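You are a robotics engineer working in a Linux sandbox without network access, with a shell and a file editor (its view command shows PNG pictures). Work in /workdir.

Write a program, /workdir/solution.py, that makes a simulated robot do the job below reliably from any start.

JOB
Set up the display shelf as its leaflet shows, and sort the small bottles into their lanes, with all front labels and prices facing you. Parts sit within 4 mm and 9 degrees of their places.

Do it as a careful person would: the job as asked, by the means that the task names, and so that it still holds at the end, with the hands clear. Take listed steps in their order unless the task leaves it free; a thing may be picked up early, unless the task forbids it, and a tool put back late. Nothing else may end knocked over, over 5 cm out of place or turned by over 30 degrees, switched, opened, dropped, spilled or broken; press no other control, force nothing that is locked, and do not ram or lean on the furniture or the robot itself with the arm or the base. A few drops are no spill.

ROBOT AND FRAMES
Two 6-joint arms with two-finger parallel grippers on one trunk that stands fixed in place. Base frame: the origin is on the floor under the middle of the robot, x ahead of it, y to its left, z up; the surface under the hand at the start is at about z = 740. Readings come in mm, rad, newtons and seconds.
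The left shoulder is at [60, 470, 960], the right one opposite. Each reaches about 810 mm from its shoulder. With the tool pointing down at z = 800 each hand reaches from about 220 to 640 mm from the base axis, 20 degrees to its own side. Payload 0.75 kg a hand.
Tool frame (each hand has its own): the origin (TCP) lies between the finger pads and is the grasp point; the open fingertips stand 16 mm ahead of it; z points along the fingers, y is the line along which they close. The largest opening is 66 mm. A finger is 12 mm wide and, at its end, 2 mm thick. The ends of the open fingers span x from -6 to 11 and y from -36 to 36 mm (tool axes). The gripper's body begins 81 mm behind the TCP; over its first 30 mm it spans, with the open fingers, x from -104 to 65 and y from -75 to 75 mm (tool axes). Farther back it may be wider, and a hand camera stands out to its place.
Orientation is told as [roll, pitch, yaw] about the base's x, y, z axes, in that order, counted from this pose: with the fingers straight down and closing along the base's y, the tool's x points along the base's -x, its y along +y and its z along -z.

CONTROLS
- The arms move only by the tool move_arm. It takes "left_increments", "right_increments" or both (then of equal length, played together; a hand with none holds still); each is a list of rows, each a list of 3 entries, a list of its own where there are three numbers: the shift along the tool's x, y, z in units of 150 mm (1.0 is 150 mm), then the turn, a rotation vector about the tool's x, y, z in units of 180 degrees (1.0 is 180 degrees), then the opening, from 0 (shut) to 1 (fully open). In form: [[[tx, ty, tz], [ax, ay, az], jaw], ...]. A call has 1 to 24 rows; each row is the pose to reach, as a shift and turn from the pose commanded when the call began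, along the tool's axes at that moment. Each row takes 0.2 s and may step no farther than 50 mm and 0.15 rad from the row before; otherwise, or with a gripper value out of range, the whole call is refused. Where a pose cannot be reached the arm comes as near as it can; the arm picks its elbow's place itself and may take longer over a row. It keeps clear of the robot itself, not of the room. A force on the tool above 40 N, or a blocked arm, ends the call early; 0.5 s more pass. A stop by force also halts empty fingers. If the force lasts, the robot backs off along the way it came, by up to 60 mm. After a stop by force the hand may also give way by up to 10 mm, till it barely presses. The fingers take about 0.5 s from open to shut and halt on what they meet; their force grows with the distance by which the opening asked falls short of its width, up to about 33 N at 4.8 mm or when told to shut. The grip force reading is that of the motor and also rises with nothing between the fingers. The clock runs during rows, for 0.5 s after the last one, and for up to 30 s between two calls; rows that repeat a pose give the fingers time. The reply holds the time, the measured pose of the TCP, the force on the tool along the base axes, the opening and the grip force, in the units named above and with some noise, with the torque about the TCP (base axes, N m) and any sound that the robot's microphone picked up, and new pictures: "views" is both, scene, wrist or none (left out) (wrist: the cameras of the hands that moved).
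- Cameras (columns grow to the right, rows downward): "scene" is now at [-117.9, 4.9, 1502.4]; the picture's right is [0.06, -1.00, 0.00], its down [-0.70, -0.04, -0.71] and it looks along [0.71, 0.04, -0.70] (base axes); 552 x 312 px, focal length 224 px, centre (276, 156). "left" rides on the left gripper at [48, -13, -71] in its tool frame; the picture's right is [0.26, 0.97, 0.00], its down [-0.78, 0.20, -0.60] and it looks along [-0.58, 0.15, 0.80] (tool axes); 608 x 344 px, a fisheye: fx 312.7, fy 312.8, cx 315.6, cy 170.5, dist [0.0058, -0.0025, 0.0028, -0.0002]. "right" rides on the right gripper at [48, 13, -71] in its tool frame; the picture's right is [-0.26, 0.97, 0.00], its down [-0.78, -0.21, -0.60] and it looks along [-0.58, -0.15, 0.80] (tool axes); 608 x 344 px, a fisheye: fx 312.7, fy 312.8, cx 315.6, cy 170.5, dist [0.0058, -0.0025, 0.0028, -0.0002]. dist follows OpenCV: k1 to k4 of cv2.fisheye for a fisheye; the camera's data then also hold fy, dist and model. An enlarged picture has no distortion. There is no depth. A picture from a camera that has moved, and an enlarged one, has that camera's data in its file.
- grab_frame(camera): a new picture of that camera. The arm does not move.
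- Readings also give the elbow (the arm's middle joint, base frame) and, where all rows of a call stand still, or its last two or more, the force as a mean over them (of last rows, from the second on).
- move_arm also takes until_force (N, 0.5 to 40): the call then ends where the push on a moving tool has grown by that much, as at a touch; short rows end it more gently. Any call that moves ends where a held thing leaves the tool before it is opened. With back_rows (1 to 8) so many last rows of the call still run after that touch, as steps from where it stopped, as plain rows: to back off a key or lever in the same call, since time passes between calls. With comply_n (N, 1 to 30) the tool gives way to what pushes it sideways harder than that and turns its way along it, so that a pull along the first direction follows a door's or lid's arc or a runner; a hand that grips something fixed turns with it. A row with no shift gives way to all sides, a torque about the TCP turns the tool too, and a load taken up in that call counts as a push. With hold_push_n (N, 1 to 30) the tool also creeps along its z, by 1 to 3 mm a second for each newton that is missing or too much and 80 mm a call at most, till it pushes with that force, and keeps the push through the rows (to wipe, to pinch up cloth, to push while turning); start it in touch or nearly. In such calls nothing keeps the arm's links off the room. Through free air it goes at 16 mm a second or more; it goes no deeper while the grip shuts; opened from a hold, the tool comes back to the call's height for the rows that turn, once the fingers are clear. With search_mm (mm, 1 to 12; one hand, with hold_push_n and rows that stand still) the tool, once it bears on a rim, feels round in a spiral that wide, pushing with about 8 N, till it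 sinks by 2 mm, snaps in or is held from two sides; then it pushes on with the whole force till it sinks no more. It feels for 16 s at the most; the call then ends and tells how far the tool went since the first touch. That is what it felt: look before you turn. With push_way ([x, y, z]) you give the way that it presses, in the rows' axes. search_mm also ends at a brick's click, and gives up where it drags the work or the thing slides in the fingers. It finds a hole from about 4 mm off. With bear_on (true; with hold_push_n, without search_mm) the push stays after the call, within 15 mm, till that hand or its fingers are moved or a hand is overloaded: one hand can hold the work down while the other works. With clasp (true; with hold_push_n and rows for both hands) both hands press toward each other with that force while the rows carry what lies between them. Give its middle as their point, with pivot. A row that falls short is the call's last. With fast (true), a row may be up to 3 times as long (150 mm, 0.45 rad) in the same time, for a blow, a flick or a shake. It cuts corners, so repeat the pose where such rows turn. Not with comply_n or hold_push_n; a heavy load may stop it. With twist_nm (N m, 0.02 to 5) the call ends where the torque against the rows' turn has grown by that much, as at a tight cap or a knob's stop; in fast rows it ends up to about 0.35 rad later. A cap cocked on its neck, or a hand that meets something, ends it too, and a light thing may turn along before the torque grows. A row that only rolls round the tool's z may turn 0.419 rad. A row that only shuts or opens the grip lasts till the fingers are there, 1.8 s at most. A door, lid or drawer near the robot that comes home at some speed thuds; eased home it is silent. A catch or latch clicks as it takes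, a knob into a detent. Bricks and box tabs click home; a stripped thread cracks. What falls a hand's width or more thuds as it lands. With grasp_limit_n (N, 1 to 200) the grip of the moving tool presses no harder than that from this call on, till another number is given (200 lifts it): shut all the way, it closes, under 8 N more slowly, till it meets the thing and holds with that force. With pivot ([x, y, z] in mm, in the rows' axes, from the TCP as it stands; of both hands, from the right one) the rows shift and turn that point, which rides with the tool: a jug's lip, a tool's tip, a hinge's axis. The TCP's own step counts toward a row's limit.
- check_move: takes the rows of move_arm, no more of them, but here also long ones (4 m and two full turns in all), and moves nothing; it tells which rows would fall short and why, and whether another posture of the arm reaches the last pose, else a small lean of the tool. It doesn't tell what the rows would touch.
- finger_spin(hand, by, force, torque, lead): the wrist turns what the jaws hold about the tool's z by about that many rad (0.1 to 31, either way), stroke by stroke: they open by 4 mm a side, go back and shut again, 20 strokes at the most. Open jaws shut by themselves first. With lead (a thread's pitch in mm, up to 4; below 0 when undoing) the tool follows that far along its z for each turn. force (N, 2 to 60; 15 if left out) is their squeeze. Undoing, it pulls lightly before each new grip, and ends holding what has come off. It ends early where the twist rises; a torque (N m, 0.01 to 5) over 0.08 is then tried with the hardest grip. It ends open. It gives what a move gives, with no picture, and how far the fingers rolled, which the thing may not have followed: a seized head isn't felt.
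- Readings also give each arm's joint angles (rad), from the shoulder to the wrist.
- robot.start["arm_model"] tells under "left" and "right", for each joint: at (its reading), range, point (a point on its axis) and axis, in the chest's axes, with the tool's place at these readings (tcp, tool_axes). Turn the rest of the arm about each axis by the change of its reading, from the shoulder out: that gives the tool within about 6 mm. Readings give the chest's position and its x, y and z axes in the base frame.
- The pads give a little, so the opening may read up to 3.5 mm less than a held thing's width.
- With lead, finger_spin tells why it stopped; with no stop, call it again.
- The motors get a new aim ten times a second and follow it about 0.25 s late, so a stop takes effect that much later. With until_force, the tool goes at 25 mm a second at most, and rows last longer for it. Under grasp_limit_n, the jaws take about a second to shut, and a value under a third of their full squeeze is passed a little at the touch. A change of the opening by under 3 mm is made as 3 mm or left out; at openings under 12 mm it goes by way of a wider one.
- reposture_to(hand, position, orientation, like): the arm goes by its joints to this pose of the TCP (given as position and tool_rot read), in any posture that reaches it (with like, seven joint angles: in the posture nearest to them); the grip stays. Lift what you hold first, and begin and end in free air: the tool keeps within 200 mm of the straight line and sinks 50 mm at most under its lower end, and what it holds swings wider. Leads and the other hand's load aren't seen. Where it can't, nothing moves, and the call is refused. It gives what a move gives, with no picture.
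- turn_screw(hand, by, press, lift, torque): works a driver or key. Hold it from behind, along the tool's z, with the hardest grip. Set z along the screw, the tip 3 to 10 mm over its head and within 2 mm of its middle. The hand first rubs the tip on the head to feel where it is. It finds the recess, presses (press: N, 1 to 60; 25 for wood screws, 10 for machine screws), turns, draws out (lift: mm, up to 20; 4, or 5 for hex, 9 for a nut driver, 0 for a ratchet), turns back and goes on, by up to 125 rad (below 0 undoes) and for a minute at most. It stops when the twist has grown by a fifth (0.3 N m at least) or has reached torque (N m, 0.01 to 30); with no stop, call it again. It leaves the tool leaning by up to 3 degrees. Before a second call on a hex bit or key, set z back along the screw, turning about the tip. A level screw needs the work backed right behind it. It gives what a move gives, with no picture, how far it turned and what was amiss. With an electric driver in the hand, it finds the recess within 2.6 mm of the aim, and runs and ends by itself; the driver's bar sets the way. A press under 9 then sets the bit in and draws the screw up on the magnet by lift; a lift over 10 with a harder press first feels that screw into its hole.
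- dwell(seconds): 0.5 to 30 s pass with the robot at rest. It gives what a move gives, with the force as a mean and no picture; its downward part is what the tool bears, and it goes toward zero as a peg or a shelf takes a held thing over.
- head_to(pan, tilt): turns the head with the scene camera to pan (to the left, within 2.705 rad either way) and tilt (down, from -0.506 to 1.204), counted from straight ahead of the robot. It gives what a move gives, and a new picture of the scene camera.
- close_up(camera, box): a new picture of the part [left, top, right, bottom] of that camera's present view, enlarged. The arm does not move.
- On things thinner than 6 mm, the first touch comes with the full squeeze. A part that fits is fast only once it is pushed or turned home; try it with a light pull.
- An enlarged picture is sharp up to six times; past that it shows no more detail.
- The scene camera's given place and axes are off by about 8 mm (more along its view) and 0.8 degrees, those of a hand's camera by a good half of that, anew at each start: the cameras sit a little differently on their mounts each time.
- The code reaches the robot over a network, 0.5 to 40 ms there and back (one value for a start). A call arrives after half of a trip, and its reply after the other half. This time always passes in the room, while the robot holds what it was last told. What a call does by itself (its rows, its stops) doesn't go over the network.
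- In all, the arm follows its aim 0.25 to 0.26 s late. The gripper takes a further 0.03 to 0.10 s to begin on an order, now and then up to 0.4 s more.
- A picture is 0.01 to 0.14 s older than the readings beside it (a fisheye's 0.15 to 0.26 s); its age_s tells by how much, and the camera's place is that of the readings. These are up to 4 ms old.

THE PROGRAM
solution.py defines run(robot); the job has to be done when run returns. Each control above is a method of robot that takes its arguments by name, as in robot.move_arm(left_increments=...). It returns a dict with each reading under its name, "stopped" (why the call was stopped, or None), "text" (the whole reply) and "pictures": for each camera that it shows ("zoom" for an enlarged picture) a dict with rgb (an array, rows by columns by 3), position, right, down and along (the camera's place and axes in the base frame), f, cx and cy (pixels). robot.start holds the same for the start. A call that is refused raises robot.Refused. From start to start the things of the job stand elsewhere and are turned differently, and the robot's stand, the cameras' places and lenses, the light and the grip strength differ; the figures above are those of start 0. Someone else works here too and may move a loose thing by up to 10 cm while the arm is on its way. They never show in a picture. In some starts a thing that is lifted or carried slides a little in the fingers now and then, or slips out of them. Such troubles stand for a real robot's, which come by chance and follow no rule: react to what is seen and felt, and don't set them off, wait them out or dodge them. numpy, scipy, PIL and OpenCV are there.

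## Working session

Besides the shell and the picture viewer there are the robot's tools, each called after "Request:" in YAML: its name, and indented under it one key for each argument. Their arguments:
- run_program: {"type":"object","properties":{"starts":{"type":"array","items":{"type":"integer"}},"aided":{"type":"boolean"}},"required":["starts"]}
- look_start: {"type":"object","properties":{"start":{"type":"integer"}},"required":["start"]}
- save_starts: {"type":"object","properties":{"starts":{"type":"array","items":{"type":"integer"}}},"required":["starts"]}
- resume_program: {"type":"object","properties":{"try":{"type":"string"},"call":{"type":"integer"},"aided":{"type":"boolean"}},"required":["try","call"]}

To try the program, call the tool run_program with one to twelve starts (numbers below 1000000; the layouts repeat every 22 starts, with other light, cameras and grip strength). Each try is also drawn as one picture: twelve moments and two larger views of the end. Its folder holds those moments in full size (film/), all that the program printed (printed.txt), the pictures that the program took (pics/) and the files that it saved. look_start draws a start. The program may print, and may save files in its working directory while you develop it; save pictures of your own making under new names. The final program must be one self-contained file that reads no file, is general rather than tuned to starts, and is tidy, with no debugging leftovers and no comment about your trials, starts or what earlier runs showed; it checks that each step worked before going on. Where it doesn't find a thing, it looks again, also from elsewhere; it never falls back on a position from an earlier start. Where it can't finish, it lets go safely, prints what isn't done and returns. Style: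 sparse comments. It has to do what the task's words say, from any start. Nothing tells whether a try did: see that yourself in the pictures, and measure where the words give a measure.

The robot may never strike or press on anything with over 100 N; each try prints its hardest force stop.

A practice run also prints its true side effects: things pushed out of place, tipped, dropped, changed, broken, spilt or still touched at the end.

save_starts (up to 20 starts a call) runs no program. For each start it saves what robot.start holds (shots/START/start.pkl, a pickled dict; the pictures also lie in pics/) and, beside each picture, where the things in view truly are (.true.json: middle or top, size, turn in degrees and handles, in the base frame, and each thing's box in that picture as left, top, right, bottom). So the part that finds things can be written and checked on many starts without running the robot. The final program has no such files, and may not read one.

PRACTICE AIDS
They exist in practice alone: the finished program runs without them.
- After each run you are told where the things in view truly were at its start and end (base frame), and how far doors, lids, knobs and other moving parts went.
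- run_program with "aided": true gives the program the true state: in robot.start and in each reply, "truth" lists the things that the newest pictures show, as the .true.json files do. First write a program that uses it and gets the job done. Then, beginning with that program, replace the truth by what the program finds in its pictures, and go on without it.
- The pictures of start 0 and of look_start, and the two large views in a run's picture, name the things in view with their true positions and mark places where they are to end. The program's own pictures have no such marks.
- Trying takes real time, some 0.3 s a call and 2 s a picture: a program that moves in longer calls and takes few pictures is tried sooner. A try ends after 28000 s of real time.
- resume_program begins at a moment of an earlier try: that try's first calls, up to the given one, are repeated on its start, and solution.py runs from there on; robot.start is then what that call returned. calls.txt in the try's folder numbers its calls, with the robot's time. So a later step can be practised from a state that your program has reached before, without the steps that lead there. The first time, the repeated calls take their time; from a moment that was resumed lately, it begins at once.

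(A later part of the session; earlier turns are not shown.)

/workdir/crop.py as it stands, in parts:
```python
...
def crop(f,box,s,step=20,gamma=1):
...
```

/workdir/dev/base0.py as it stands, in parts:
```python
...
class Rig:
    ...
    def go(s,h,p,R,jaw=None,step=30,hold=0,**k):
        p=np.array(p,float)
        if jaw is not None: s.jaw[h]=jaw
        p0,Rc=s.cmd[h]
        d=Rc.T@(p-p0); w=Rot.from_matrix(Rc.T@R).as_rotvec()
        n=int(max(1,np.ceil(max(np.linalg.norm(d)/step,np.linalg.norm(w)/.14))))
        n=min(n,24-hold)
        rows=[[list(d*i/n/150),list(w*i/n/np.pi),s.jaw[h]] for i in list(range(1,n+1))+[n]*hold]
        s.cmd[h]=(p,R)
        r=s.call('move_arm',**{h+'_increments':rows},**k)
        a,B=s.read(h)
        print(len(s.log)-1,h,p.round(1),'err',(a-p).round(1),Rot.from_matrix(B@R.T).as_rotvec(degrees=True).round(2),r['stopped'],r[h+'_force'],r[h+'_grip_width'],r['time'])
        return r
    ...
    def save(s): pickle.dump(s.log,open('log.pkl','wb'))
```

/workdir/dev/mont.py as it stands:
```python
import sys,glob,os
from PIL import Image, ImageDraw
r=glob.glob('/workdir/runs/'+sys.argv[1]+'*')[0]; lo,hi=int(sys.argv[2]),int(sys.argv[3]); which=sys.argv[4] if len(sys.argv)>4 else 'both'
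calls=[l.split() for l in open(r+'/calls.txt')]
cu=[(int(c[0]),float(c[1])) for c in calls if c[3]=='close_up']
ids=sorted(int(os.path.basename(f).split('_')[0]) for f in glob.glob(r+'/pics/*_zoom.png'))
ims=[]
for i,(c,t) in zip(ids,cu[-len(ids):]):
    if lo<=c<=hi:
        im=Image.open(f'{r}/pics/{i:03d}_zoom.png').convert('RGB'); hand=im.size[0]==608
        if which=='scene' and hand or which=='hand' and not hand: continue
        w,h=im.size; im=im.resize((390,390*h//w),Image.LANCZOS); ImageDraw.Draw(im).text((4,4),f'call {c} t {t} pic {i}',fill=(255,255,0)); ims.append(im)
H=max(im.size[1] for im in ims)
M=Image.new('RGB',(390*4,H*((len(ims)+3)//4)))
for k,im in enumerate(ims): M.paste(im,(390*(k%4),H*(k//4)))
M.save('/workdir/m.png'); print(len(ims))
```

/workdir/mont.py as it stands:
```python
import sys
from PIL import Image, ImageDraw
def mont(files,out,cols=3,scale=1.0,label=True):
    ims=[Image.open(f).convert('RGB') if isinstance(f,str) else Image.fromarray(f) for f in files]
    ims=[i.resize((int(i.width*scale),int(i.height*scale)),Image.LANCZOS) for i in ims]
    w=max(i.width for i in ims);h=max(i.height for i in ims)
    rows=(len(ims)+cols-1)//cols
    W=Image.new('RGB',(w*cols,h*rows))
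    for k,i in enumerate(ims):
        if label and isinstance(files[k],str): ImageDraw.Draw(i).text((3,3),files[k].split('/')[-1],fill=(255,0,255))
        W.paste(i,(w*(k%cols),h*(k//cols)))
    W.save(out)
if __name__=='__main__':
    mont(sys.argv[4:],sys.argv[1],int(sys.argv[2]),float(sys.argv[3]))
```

View /workdir/m.png

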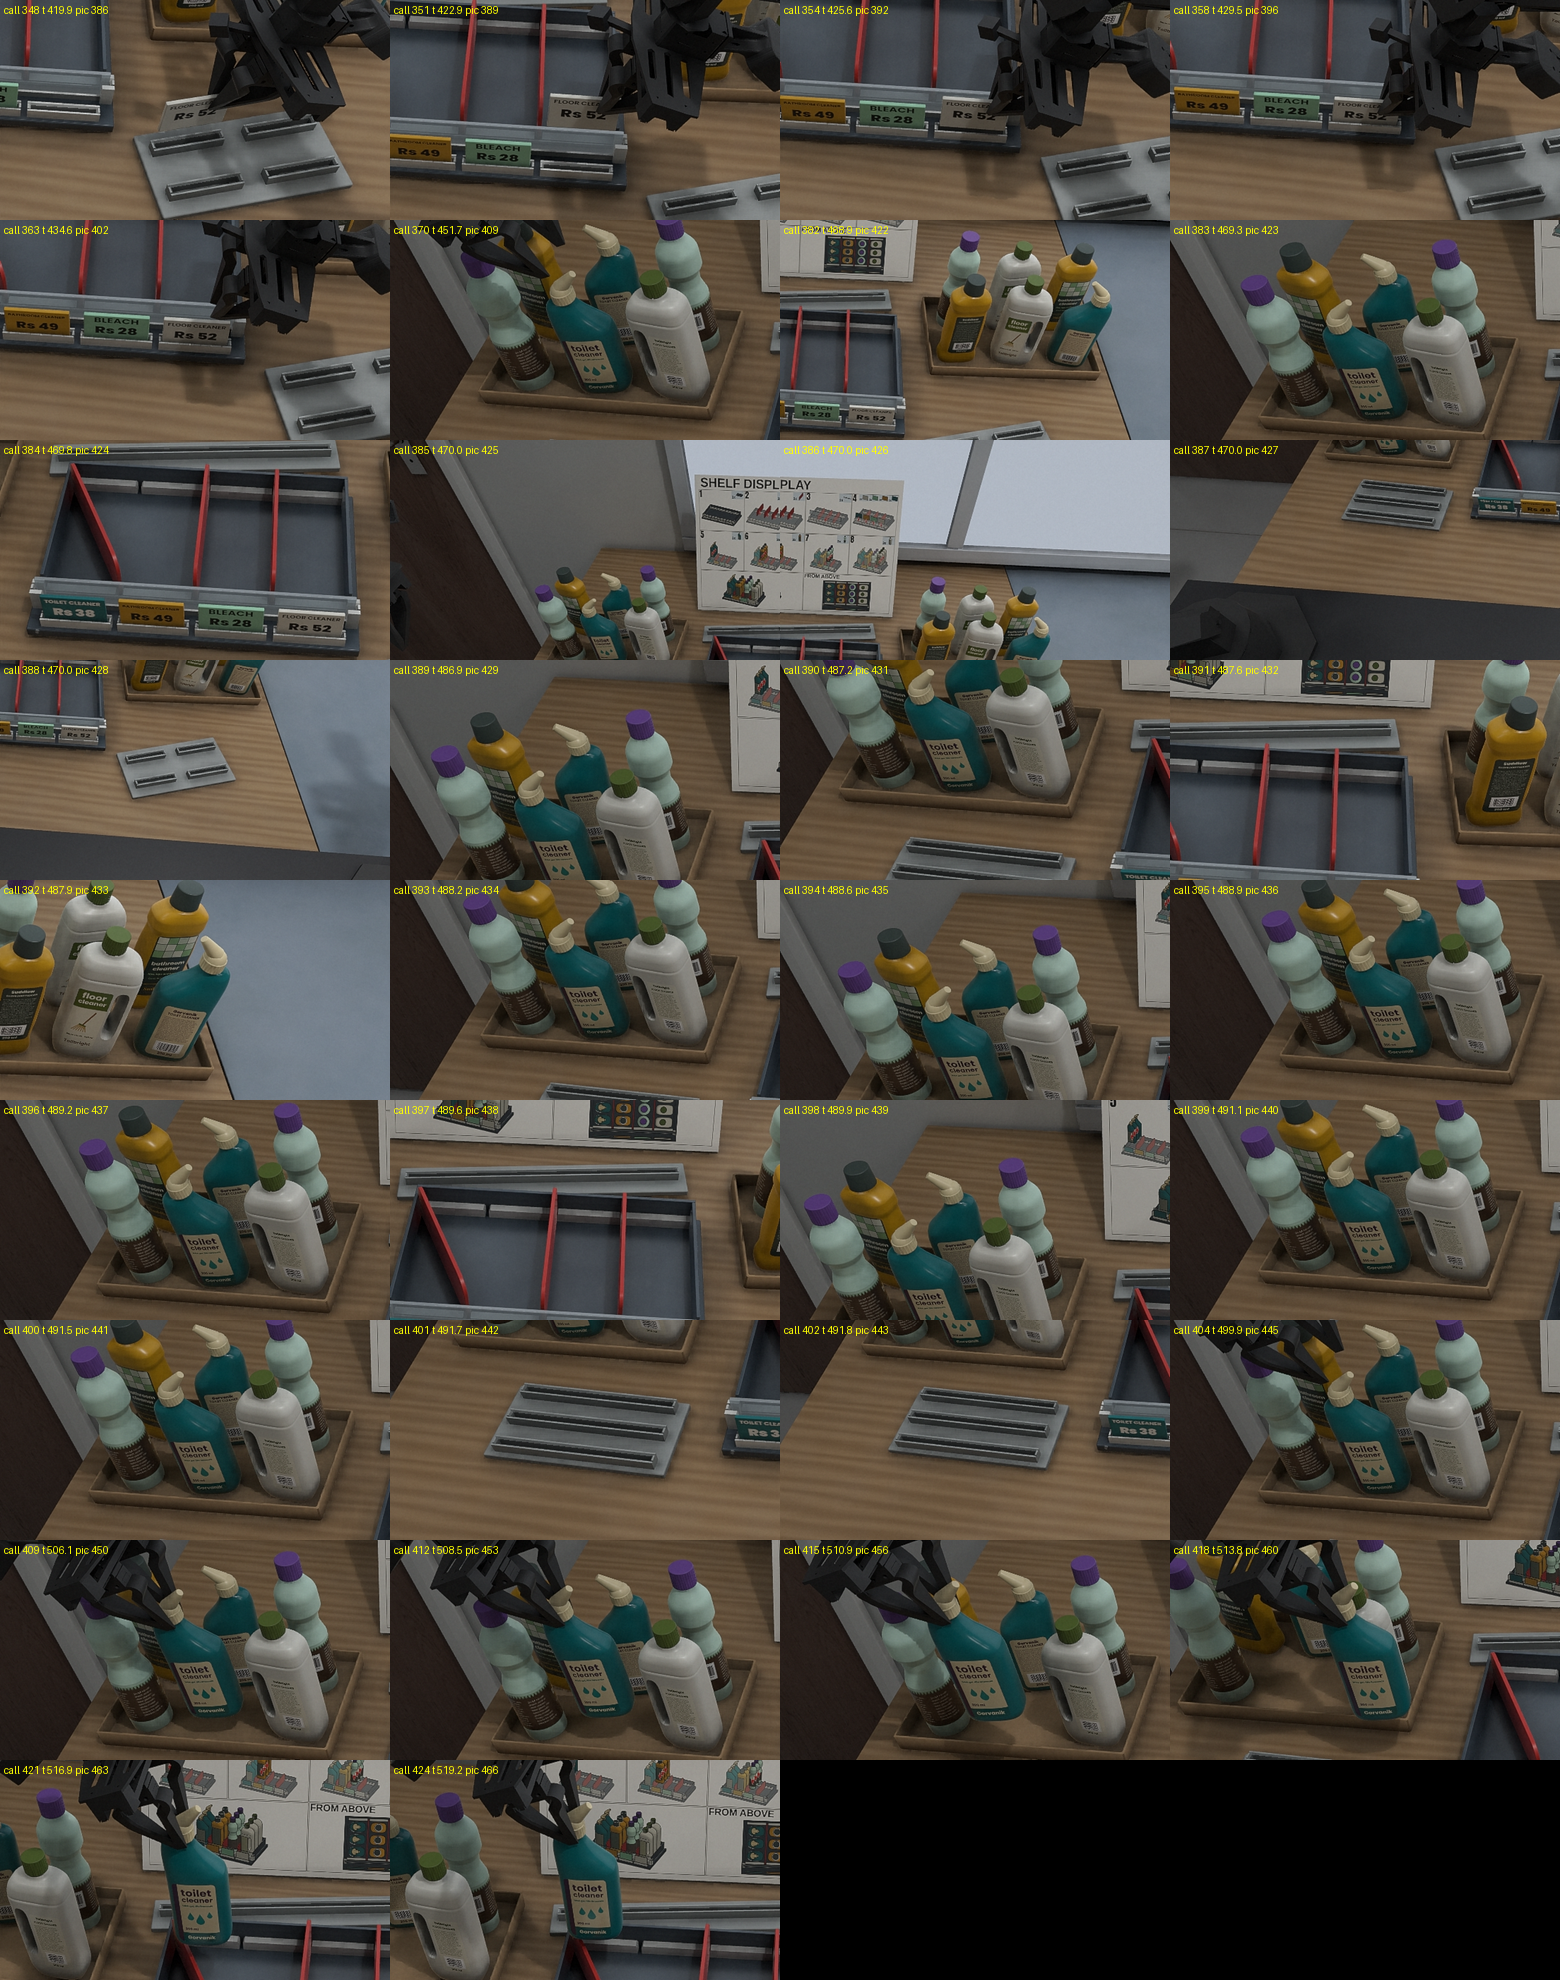

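```bash
cd /workdir && python3 - <<'EOF'
from PIL import Image, ImageDraw
import glob,os
fs=sorted(glob.glob('runs/039_start290/film/*.png'))[3:9]
M=Image.new('RGB',(1500,660))
for k,f in enumerate(fs):
    im=Image.open(f).convert('RGB'); w,h=im.size
    im=im.crop((int(w*.38),int(h*.42),int(w*.62),int(h*.70))).resize((500,330),Image.LANCZOS)
    ImageDraw.Draw(im).text((4,4),os.path.basename(f),fill=(255,255,0)); M.paste(im,(500*(k%3),330*(k//3)))
M.save('m2.png')
EOF
python3 dev/mont.py 039_start290 275 345 scene
```

```text
16
```

View /workdir/m2.png

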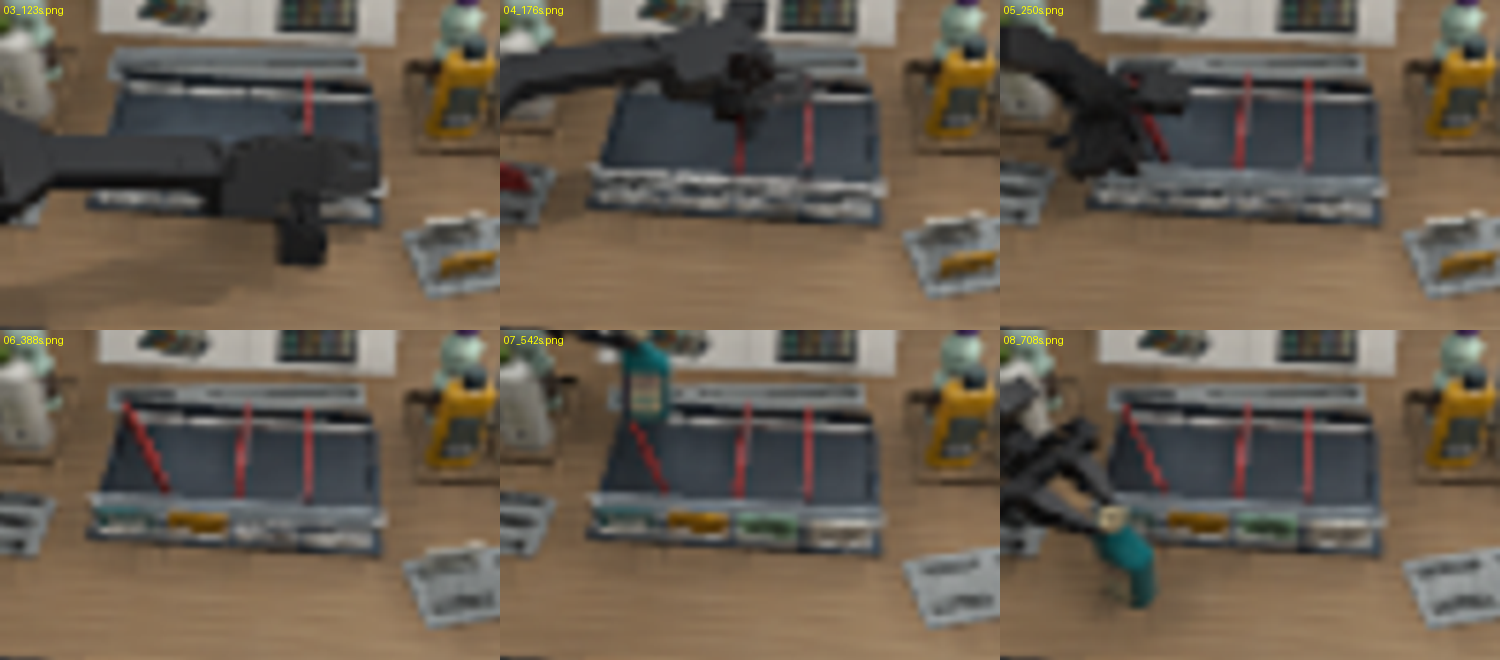

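View /workdir/m.png

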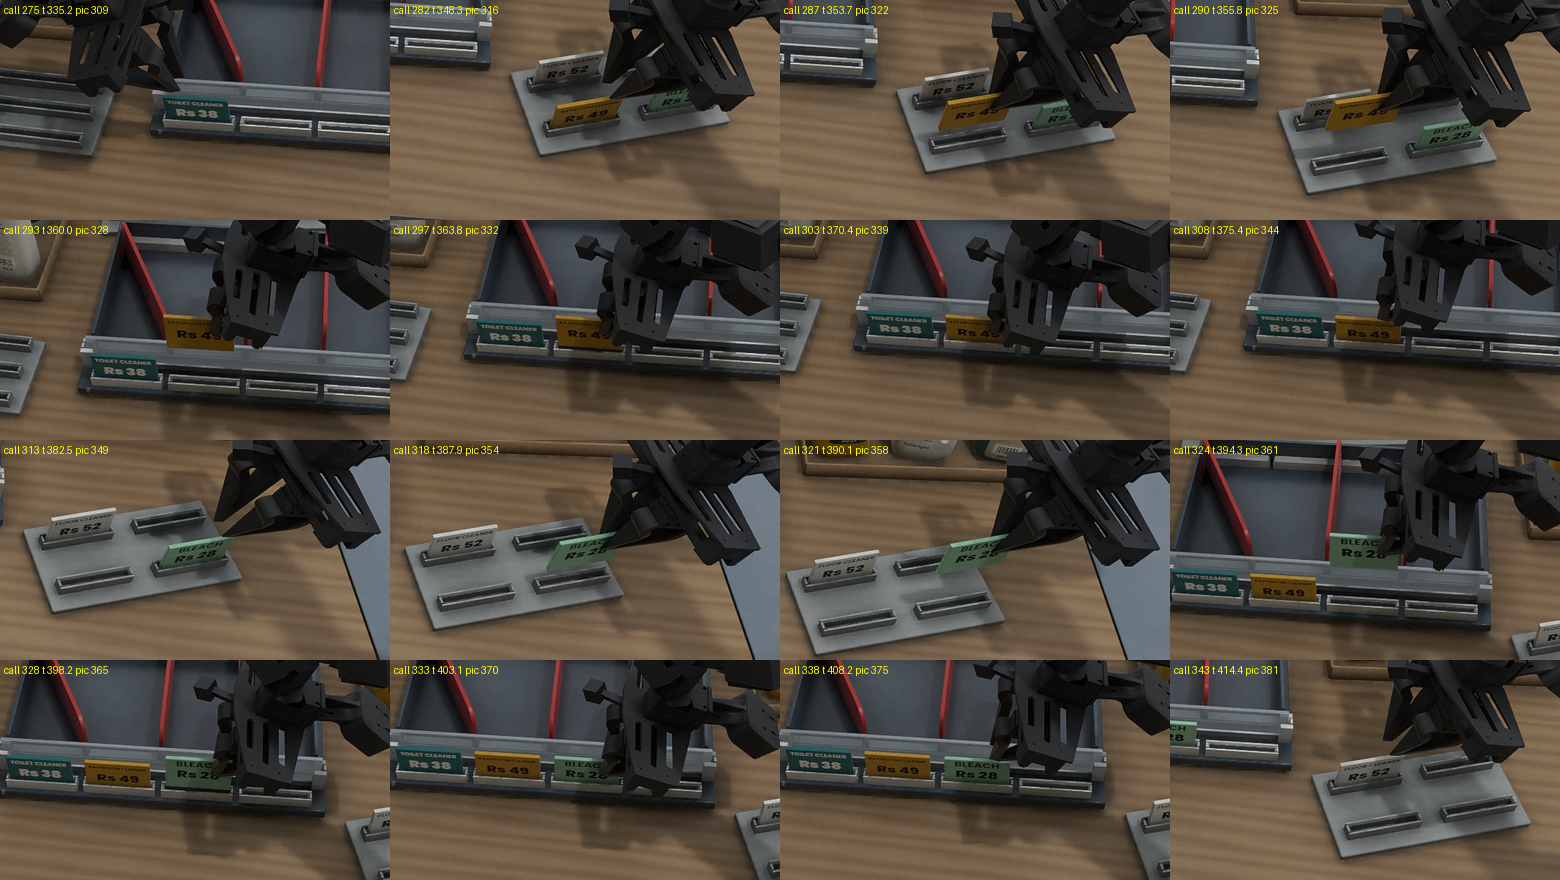

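```bash
cd /workdir && awk '$2>=176 && $2<256' runs/039_start290/calls.txt | tr '\n' ';' | sed 's/move_arm/M/g; s/close_up/c/g; s/ s / /g'; python3 dev/mont.py 039_start290 150 205 scene
```

```text
133 176.0 c;134 176.2 c;135 177.3 M;136 178.3 M;137 180.4 M;138 180.4 c;139 180.7 c;140 182.6 M;141 186.5 M;142 187.8 M;143 187.9 c;144 188.1 c;145 190.4 M;146 191.3 M;147 193.4 M;148 193.4 c;149 193.7 c;150 195.7 M;151 195.7 c;152 195.9 c;153 200.4 M;154 200.4 c;155 200.7 c;156 203.3 M;157 203.3 c;158 203.6 c;159 206.0 M;160 206.0 c;161 206.2 c;162 207.8 M;163 208.9 M;164 208.9 c;165 209.1 c;166 211.1 M;167 212.8 M;168 212.8 c;169 213.1 c;170 214.2 M;171 215.1 M;172 217.2 M;173 217.2 c;174 217.5 c;175 220.0 M;176 224.3 M;177 225.8 M;178 225.8 c;179 226.1 c;180 228.2 M;181 229.3 M;182 231.6 M;183 231.6 c;184 231.9 c;185 234.1 M;186 234.1 c;187 234.4 c;188 237.7 M;189 237.8 c;190 238.0 c;191 240.7 M;192 240.7 c;193 240.9 c;194 242.7 M;195 243.8 M;196 243.8 c;197 244.1 c;198 246.1 M;199 246.1 c;200 246.3 c;201 248.4 M;202 250.2 M;203 250.2 c;204 250.4 c;205 251.6 M;206 252.5 M;207 254.4 M;208 254.4 c;209 254.7 c;15
```

View /workdir/m.png

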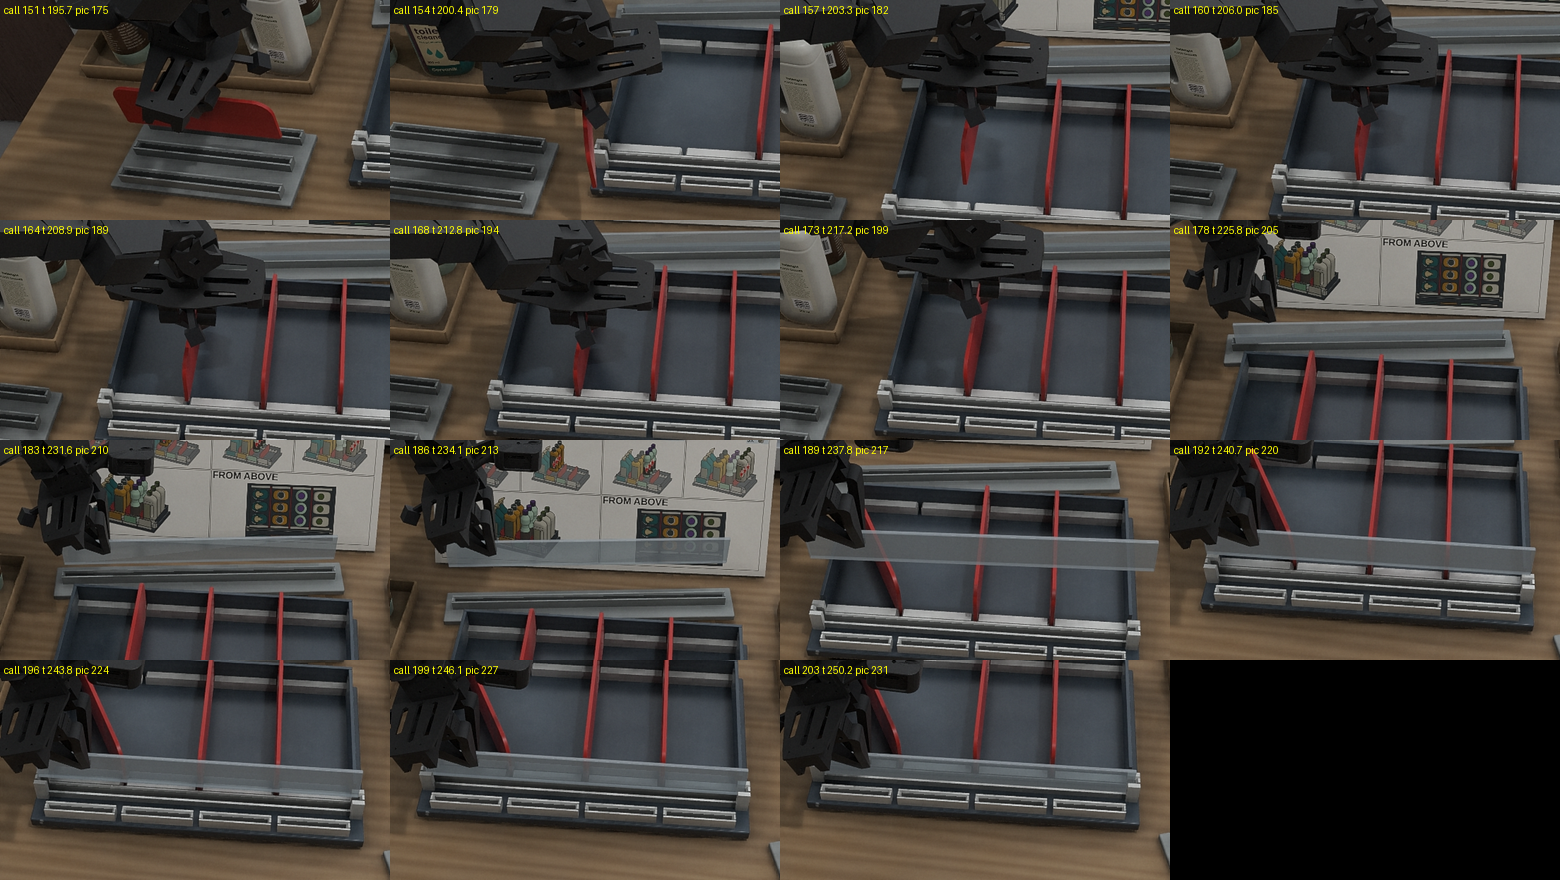

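```bash
cd /workdir && python3 - <<'EOF'
from PIL import Image, ImageDraw
r='runs/039_start290/pics/'
M=Image.new('RGB',(1560,640))
x=0
for i in (214,218):
    im=Image.open(r+f'{i}_zoom.png').convert('RGB').resize((500,500)); M.paste(im,(x,0)); x+=500
M.paste(Image.open(r+'424_zoom.png').convert('RGB'),(1000,0)); M.paste(Image.open(r+'217_zoom.png').convert('RGB'),(1000,320))
M.save('m.png')
EOF
cat src/b_models.py
```

```text
# ---------------------------------------------------------------- models of the things
# A thing's own axes: origin under its middle, front toward -x, y to the left, z up.
# The shelf's origin lies on the table under the middle of the guard's slot.

WOOD, CARD, SLATE, WHITE = (150, 116, 86), (146, 112, 80), (84, 92, 106), (228, 224, 222)
GREY, GLASS, RED, BLACK, INK = (150, 150, 152), (196, 200, 206), (196, 44, 42), (4, 4, 4), (70, 70, 76)
TEAL, AMBER, MINT, SOOT = (20, 120, 130), (225, 150, 20), (180, 220, 200), (62, 70, 64)
CREAM, STEEL, PURPLE, GREEN, BROWN = (240, 212, 175), (80, 92, 94), (135, 80, 190), (105, 130, 55), (85, 62, 48)

LANE, DECK, STAND_FLOOR, TRAY_FLOOR, SLOT_DEPTH = 78.0, 16.6, 8.1, 4.0, 12.0
LANES = LANE * np.array([1.5, 0.5, -0.5, -1.5])
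TICKET_X, DIVIDER_X, BOTTLE_XS = -25.0, 86.8, (134.7, 86.8, 38.9)
PADS = np.array([3.6, 0, 7])  # the middle of the finger pads, in the tool's axes
DOWN = about("y", np.pi)


def pocket(x, y, width, length, floor, colour):
    """A slot along y with a lead-in; width and length are halves of its inside."""
    top, wall, bevel = floor + SLOT_DEPTH - 0.1, 3.15, 1.25
    return moved(paired("x", block(width, width + wall, -length - wall, length + wall, floor, top, colour,
                                   (bevel, 0, 0, 0, 3)))
                 + paired("y", block(-width, width, length, length + wall, floor, top, colour, (0, 0, bevel, 0, 3))),
                 x, y)


def shelf_shape():
    lofts = [block(-34.6, 173.3, -167.4, 167.4, 1.1, DECK, SLATE),
             block(168.1, 171.6, -154.1, 154.1, DECK, 51.1, SLATE)]
    lofts += paired("y", block(9.2, 171.6, 154.1, 157.8, DECK, 51.1, SLATE),
                    block(-2.5, 2.5, 162.0, 166.2, DECK, 42.5, WHITE, (0, 0, 1.85, 0, 3)),
                    *paired("x", block(2.5, 9.1, 154.0, 166.2, DECK, 42.5, WHITE, (1.85, 0, 0, 0, 3))))
    lofts += paired("x", block(2.5, 5.65, -154.0, 154.0, DECK, 24.5, WHITE, (1.4, 0, 0, 0, 2.5)))
    for y in LANES:
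        lofts += pocket(TICKET_X, y, 2.45, 32.55, DECK, WHITE)
        right, left = (-154.1 if y < -LANE else y - 36.55), (154.1 if y > LANE else y + 36.55)
        bevel = (0, 0, 1.4 * (y > -LANE), 1.4 * (y < LANE), 2.5)
        lofts += [block(x0, x1, right, left, DECK, 28.5, WHITE, bevel) for x0, x1 in ((6.1, 15.1), (158.8, 168.1))]
    return Shape(*lofts)


def stand_shape(depth, width, kinds, slots):
    lofts = [block(-depth, depth, -width, width, 0, STAND_FLOOR, GREY)]
    for x, y in slots:
        lofts += pocket(x, y, 3.0, kinds[0].shape.high[1] + 1, STAND_FLOOR, GREY)
    return Shape(*lofts, slack=0.3)


def tray_shape(depth=81.0, width=134.0, height=24.0):
    return Shape(block(-depth, depth, -width, width, 0, TRAY_FLOOR, CARD),
                 *paired("x", block(depth - 3, depth, -width, width, 0, height, CARD)),
                 *paired("y", block(-depth, depth, width - 3, width, 0, height, CARD)), slack=1.0)


def leaflet_shape():
    """The page with its plan of the lanes and its top row of drawings."""
    drawing = [[(x, y, z) for y, z in ((196, 208), (174, 240), (104, 224), (122, 194))] for x in (-0.2, 0)]
    lofts = [block(0, 2, -210, 210, 0, 297, WHITE), block(-0.2, 0, -155, -46, 12, 80, INK), (drawing, INK)]
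    for y in (-100, -200.5, -301):
        lofts += moved([(drawing, GREY)], 0, y)
    return Shape(*((apply(LEAFLET_PAGE, rings), colour) for rings, colour in lofts), slack=1.5)


def slab(length, height, low_radius, top_radius, colour):
    outline = []
    for k, radius in enumerate((low_radius, low_radius, top_radius, top_radius)):
        y, z = (length / 2 - radius) * (1, -1, -1, 1)[k], (radius, height - radius)[k > 1]
        for angle in -np.pi / 2 * (k + np.linspace(0, 1, 2 + int(radius ** 0.6))):
            outline.append((y + radius * np.cos(angle), z + radius * np.sin(angle)))
    return [[(x, y, z) for y, z in outline] for x in (-2, 2)], colour


def turned(colour, *sections):
    """A loft through sections: (z, radius) or (z, half depth, half width, y of the middle, squareness)."""
    angles = np.arange(20) * np.pi / 10
    rings = []
    for z, depth, *rest in sections:
        width, middle, power = rest or (depth, 0, 2)
        x, y = np.cos(angles), np.sin(angles)
        size = (np.abs(x) ** power + np.abs(y) ** power) ** (-1 / power)
        rings.append(np.c_[depth * x * size, middle + width * y * size, np.full(len(x), z)])
    return rings, colour


@functools.lru_cache(maxsize=64)
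def finger_shape(opening):
    y = opening / 2
    tip, waist = rect(-1.4, 8.7, y - 0.1, y + 0.9, 15.8), rect(-16.0, 17.05, y + 3.9, y + 20.05, -26.05)
    root = [waist, rect(-27, 32, y + 6, y + 26, -44), rect(-29, 34, y + 7, y + 30, -54),
            rect(-22, 28, y + 7, y + 30, -76)]
    return Shape(*paired("y", ([tip, waist], BLACK), (root, None)))


PALM = Shape(block(-24, 26, -78, 78, -102, -74), block(-36, 36, -36, 36, -225, -102), block(36, 66, -28, 28, -100, -66),
             ([rect(-116, -58, -24, 24, -102), rect(-116, -30, -24, 24, -124), rect(-80, -30, -24, 24, -148)], None))
LINK = Shape(block(-45, 45, -40, 40, -35, 335))
PLATFORM = Shape(block(-60, 180, -760, 760, 0, 92, INK), *paired("y", block(-10, 130, 400, 540, 92, 200)), slack=2.0)
SHELF, TRAY = shelf_shape(), tray_shape()
LEAFLET_PAGE = pose(z=6) @ about("y", 28.5 * DEG)
PLAN_LANES, PLAN_ROWS = (-62.5, -88, -113.5, -139), (36, 51.5, 67)
LEAFLET = leaflet_shape()


@dataclass(eq=False)
class Kind:
    """A sort of part: how it looks, the hand's poses for taking it, and the holds that these end in."""
    name: str
    shape: Shape
    grasps: np.ndarray
    holds: np.ndarray
    costs: np.ndarray
    thickness: float
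    mass: float
    reversible: bool = False
    cap: np.ndarray = None
    origin: tuple = (0, 0)

    @property
    def flat(self):
        return self.cap is None

    @property
    def round(self):
        return abs(self.shape.high[0] - self.shape.high[1]) < 1


def plate(name, outline, mass, offsets, depths, most_lean=12, reversible=False):
    """Plates are pinched from the top edge. A hand that leans out of their plane first tips them in their slot."""
    shape, grasps, holds, costs = Shape(outline, slack=0.25, shading=0.6), [], [], []
    leans = [(lean, pose(z=6) @ about("y", np.clip(lean, -9, 9) * DEG) @ pose(z=-6), lean - np.clip(lean, -9, 9))
             for lean in range(-most_lean, most_lean + 1, 3)]
    for offset, depth, tilt, spin in itertools.product(offsets, depths, range(-70, 71, 10), (-90, 90)):
        spot = pose(0, offset, shape.high[2] - depth)
        tool = about("x", tilt * DEG) @ about("z", spin * DEG) @ DOWN @ pose(*-PADS)
        for lean, tipped, rest in leans:
            grasps.append(tipped @ spot @ about("y", rest * DEG) @ tool)
            holds.append(spot @ tool)
            costs.append(norm([offset / 70, tilt / 55, lean / 8]) ** 2 + abs(lean) / 8 + (max(depths) - depth) / 6)
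    return Kind(name, shape, np.array(grasps), np.array(holds), np.array(costs), 4.0, mass, reversible)


def cap_grasps(cap, turns):
    return pose(*cap) @ [about("z", spin * DEG) @ about("y", -tilt * DEG) for spin, tilt in turns] @ DOWN @ pose(*-PADS)


def bottle(name, origin, cap, thickness, lofts, labels, lettering, spins=range(0, 360, 15)):
    """Bottles are held by the cap, with the tool spun round it and tilted. The origin is told from the middle."""
    turns = np.array(list(itertools.product(spins, (-35, -20, 0, 15, 28, 38, 46, 54, 62, 70))))
    grasps = cap_grasps(cap, turns)
    shape = Shape(*lofts, labels=labels, lettering=lettering, slack=0.4, shading=0.3)
    return Kind(name, shape, grasps, grasps, (turns[:, 1] / 50) ** 2, thickness, 0.22, False, np.array(cap), origin)


DIVIDER = plate("divider", slab(160, 55, 2, 14.5, RED), 0.04, (-50, -25, 0, 25, 50), (12, 24), reversible=True)
GUARD = plate("front guard", slab(322, 40, 0.5, 0.5, GLASS), 0.06, (-132, *range(-112, 113, 28), 132), (10, 15), 24,
              reversible=True)
TICKETS = [plate(name + " ticket", slab(64, 46, 0.5, 0.5, colour), 0.015, (-18, 0, 18), (11, 18))
           for name, colour in (("toilet cleaner", (35, 115, 120)), ("bathroom cleaner", (205, 140, 40)),
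                                ("bleach", (150, 205, 155)), ("floor cleaner", (225, 212, 188)))]
STANDS = {"divider stand": (44.8, 95.3, [DIVIDER] * 3, [(-34, 0), (0, 0), (34, 0)]),
          "ticket stand": (44.6, 94.9, TICKETS, list(itertools.product((-24, 24), (-48, 48)))),
          "guard stand": (25.0, 174.4, [GUARD], [(0, 0)])}
```

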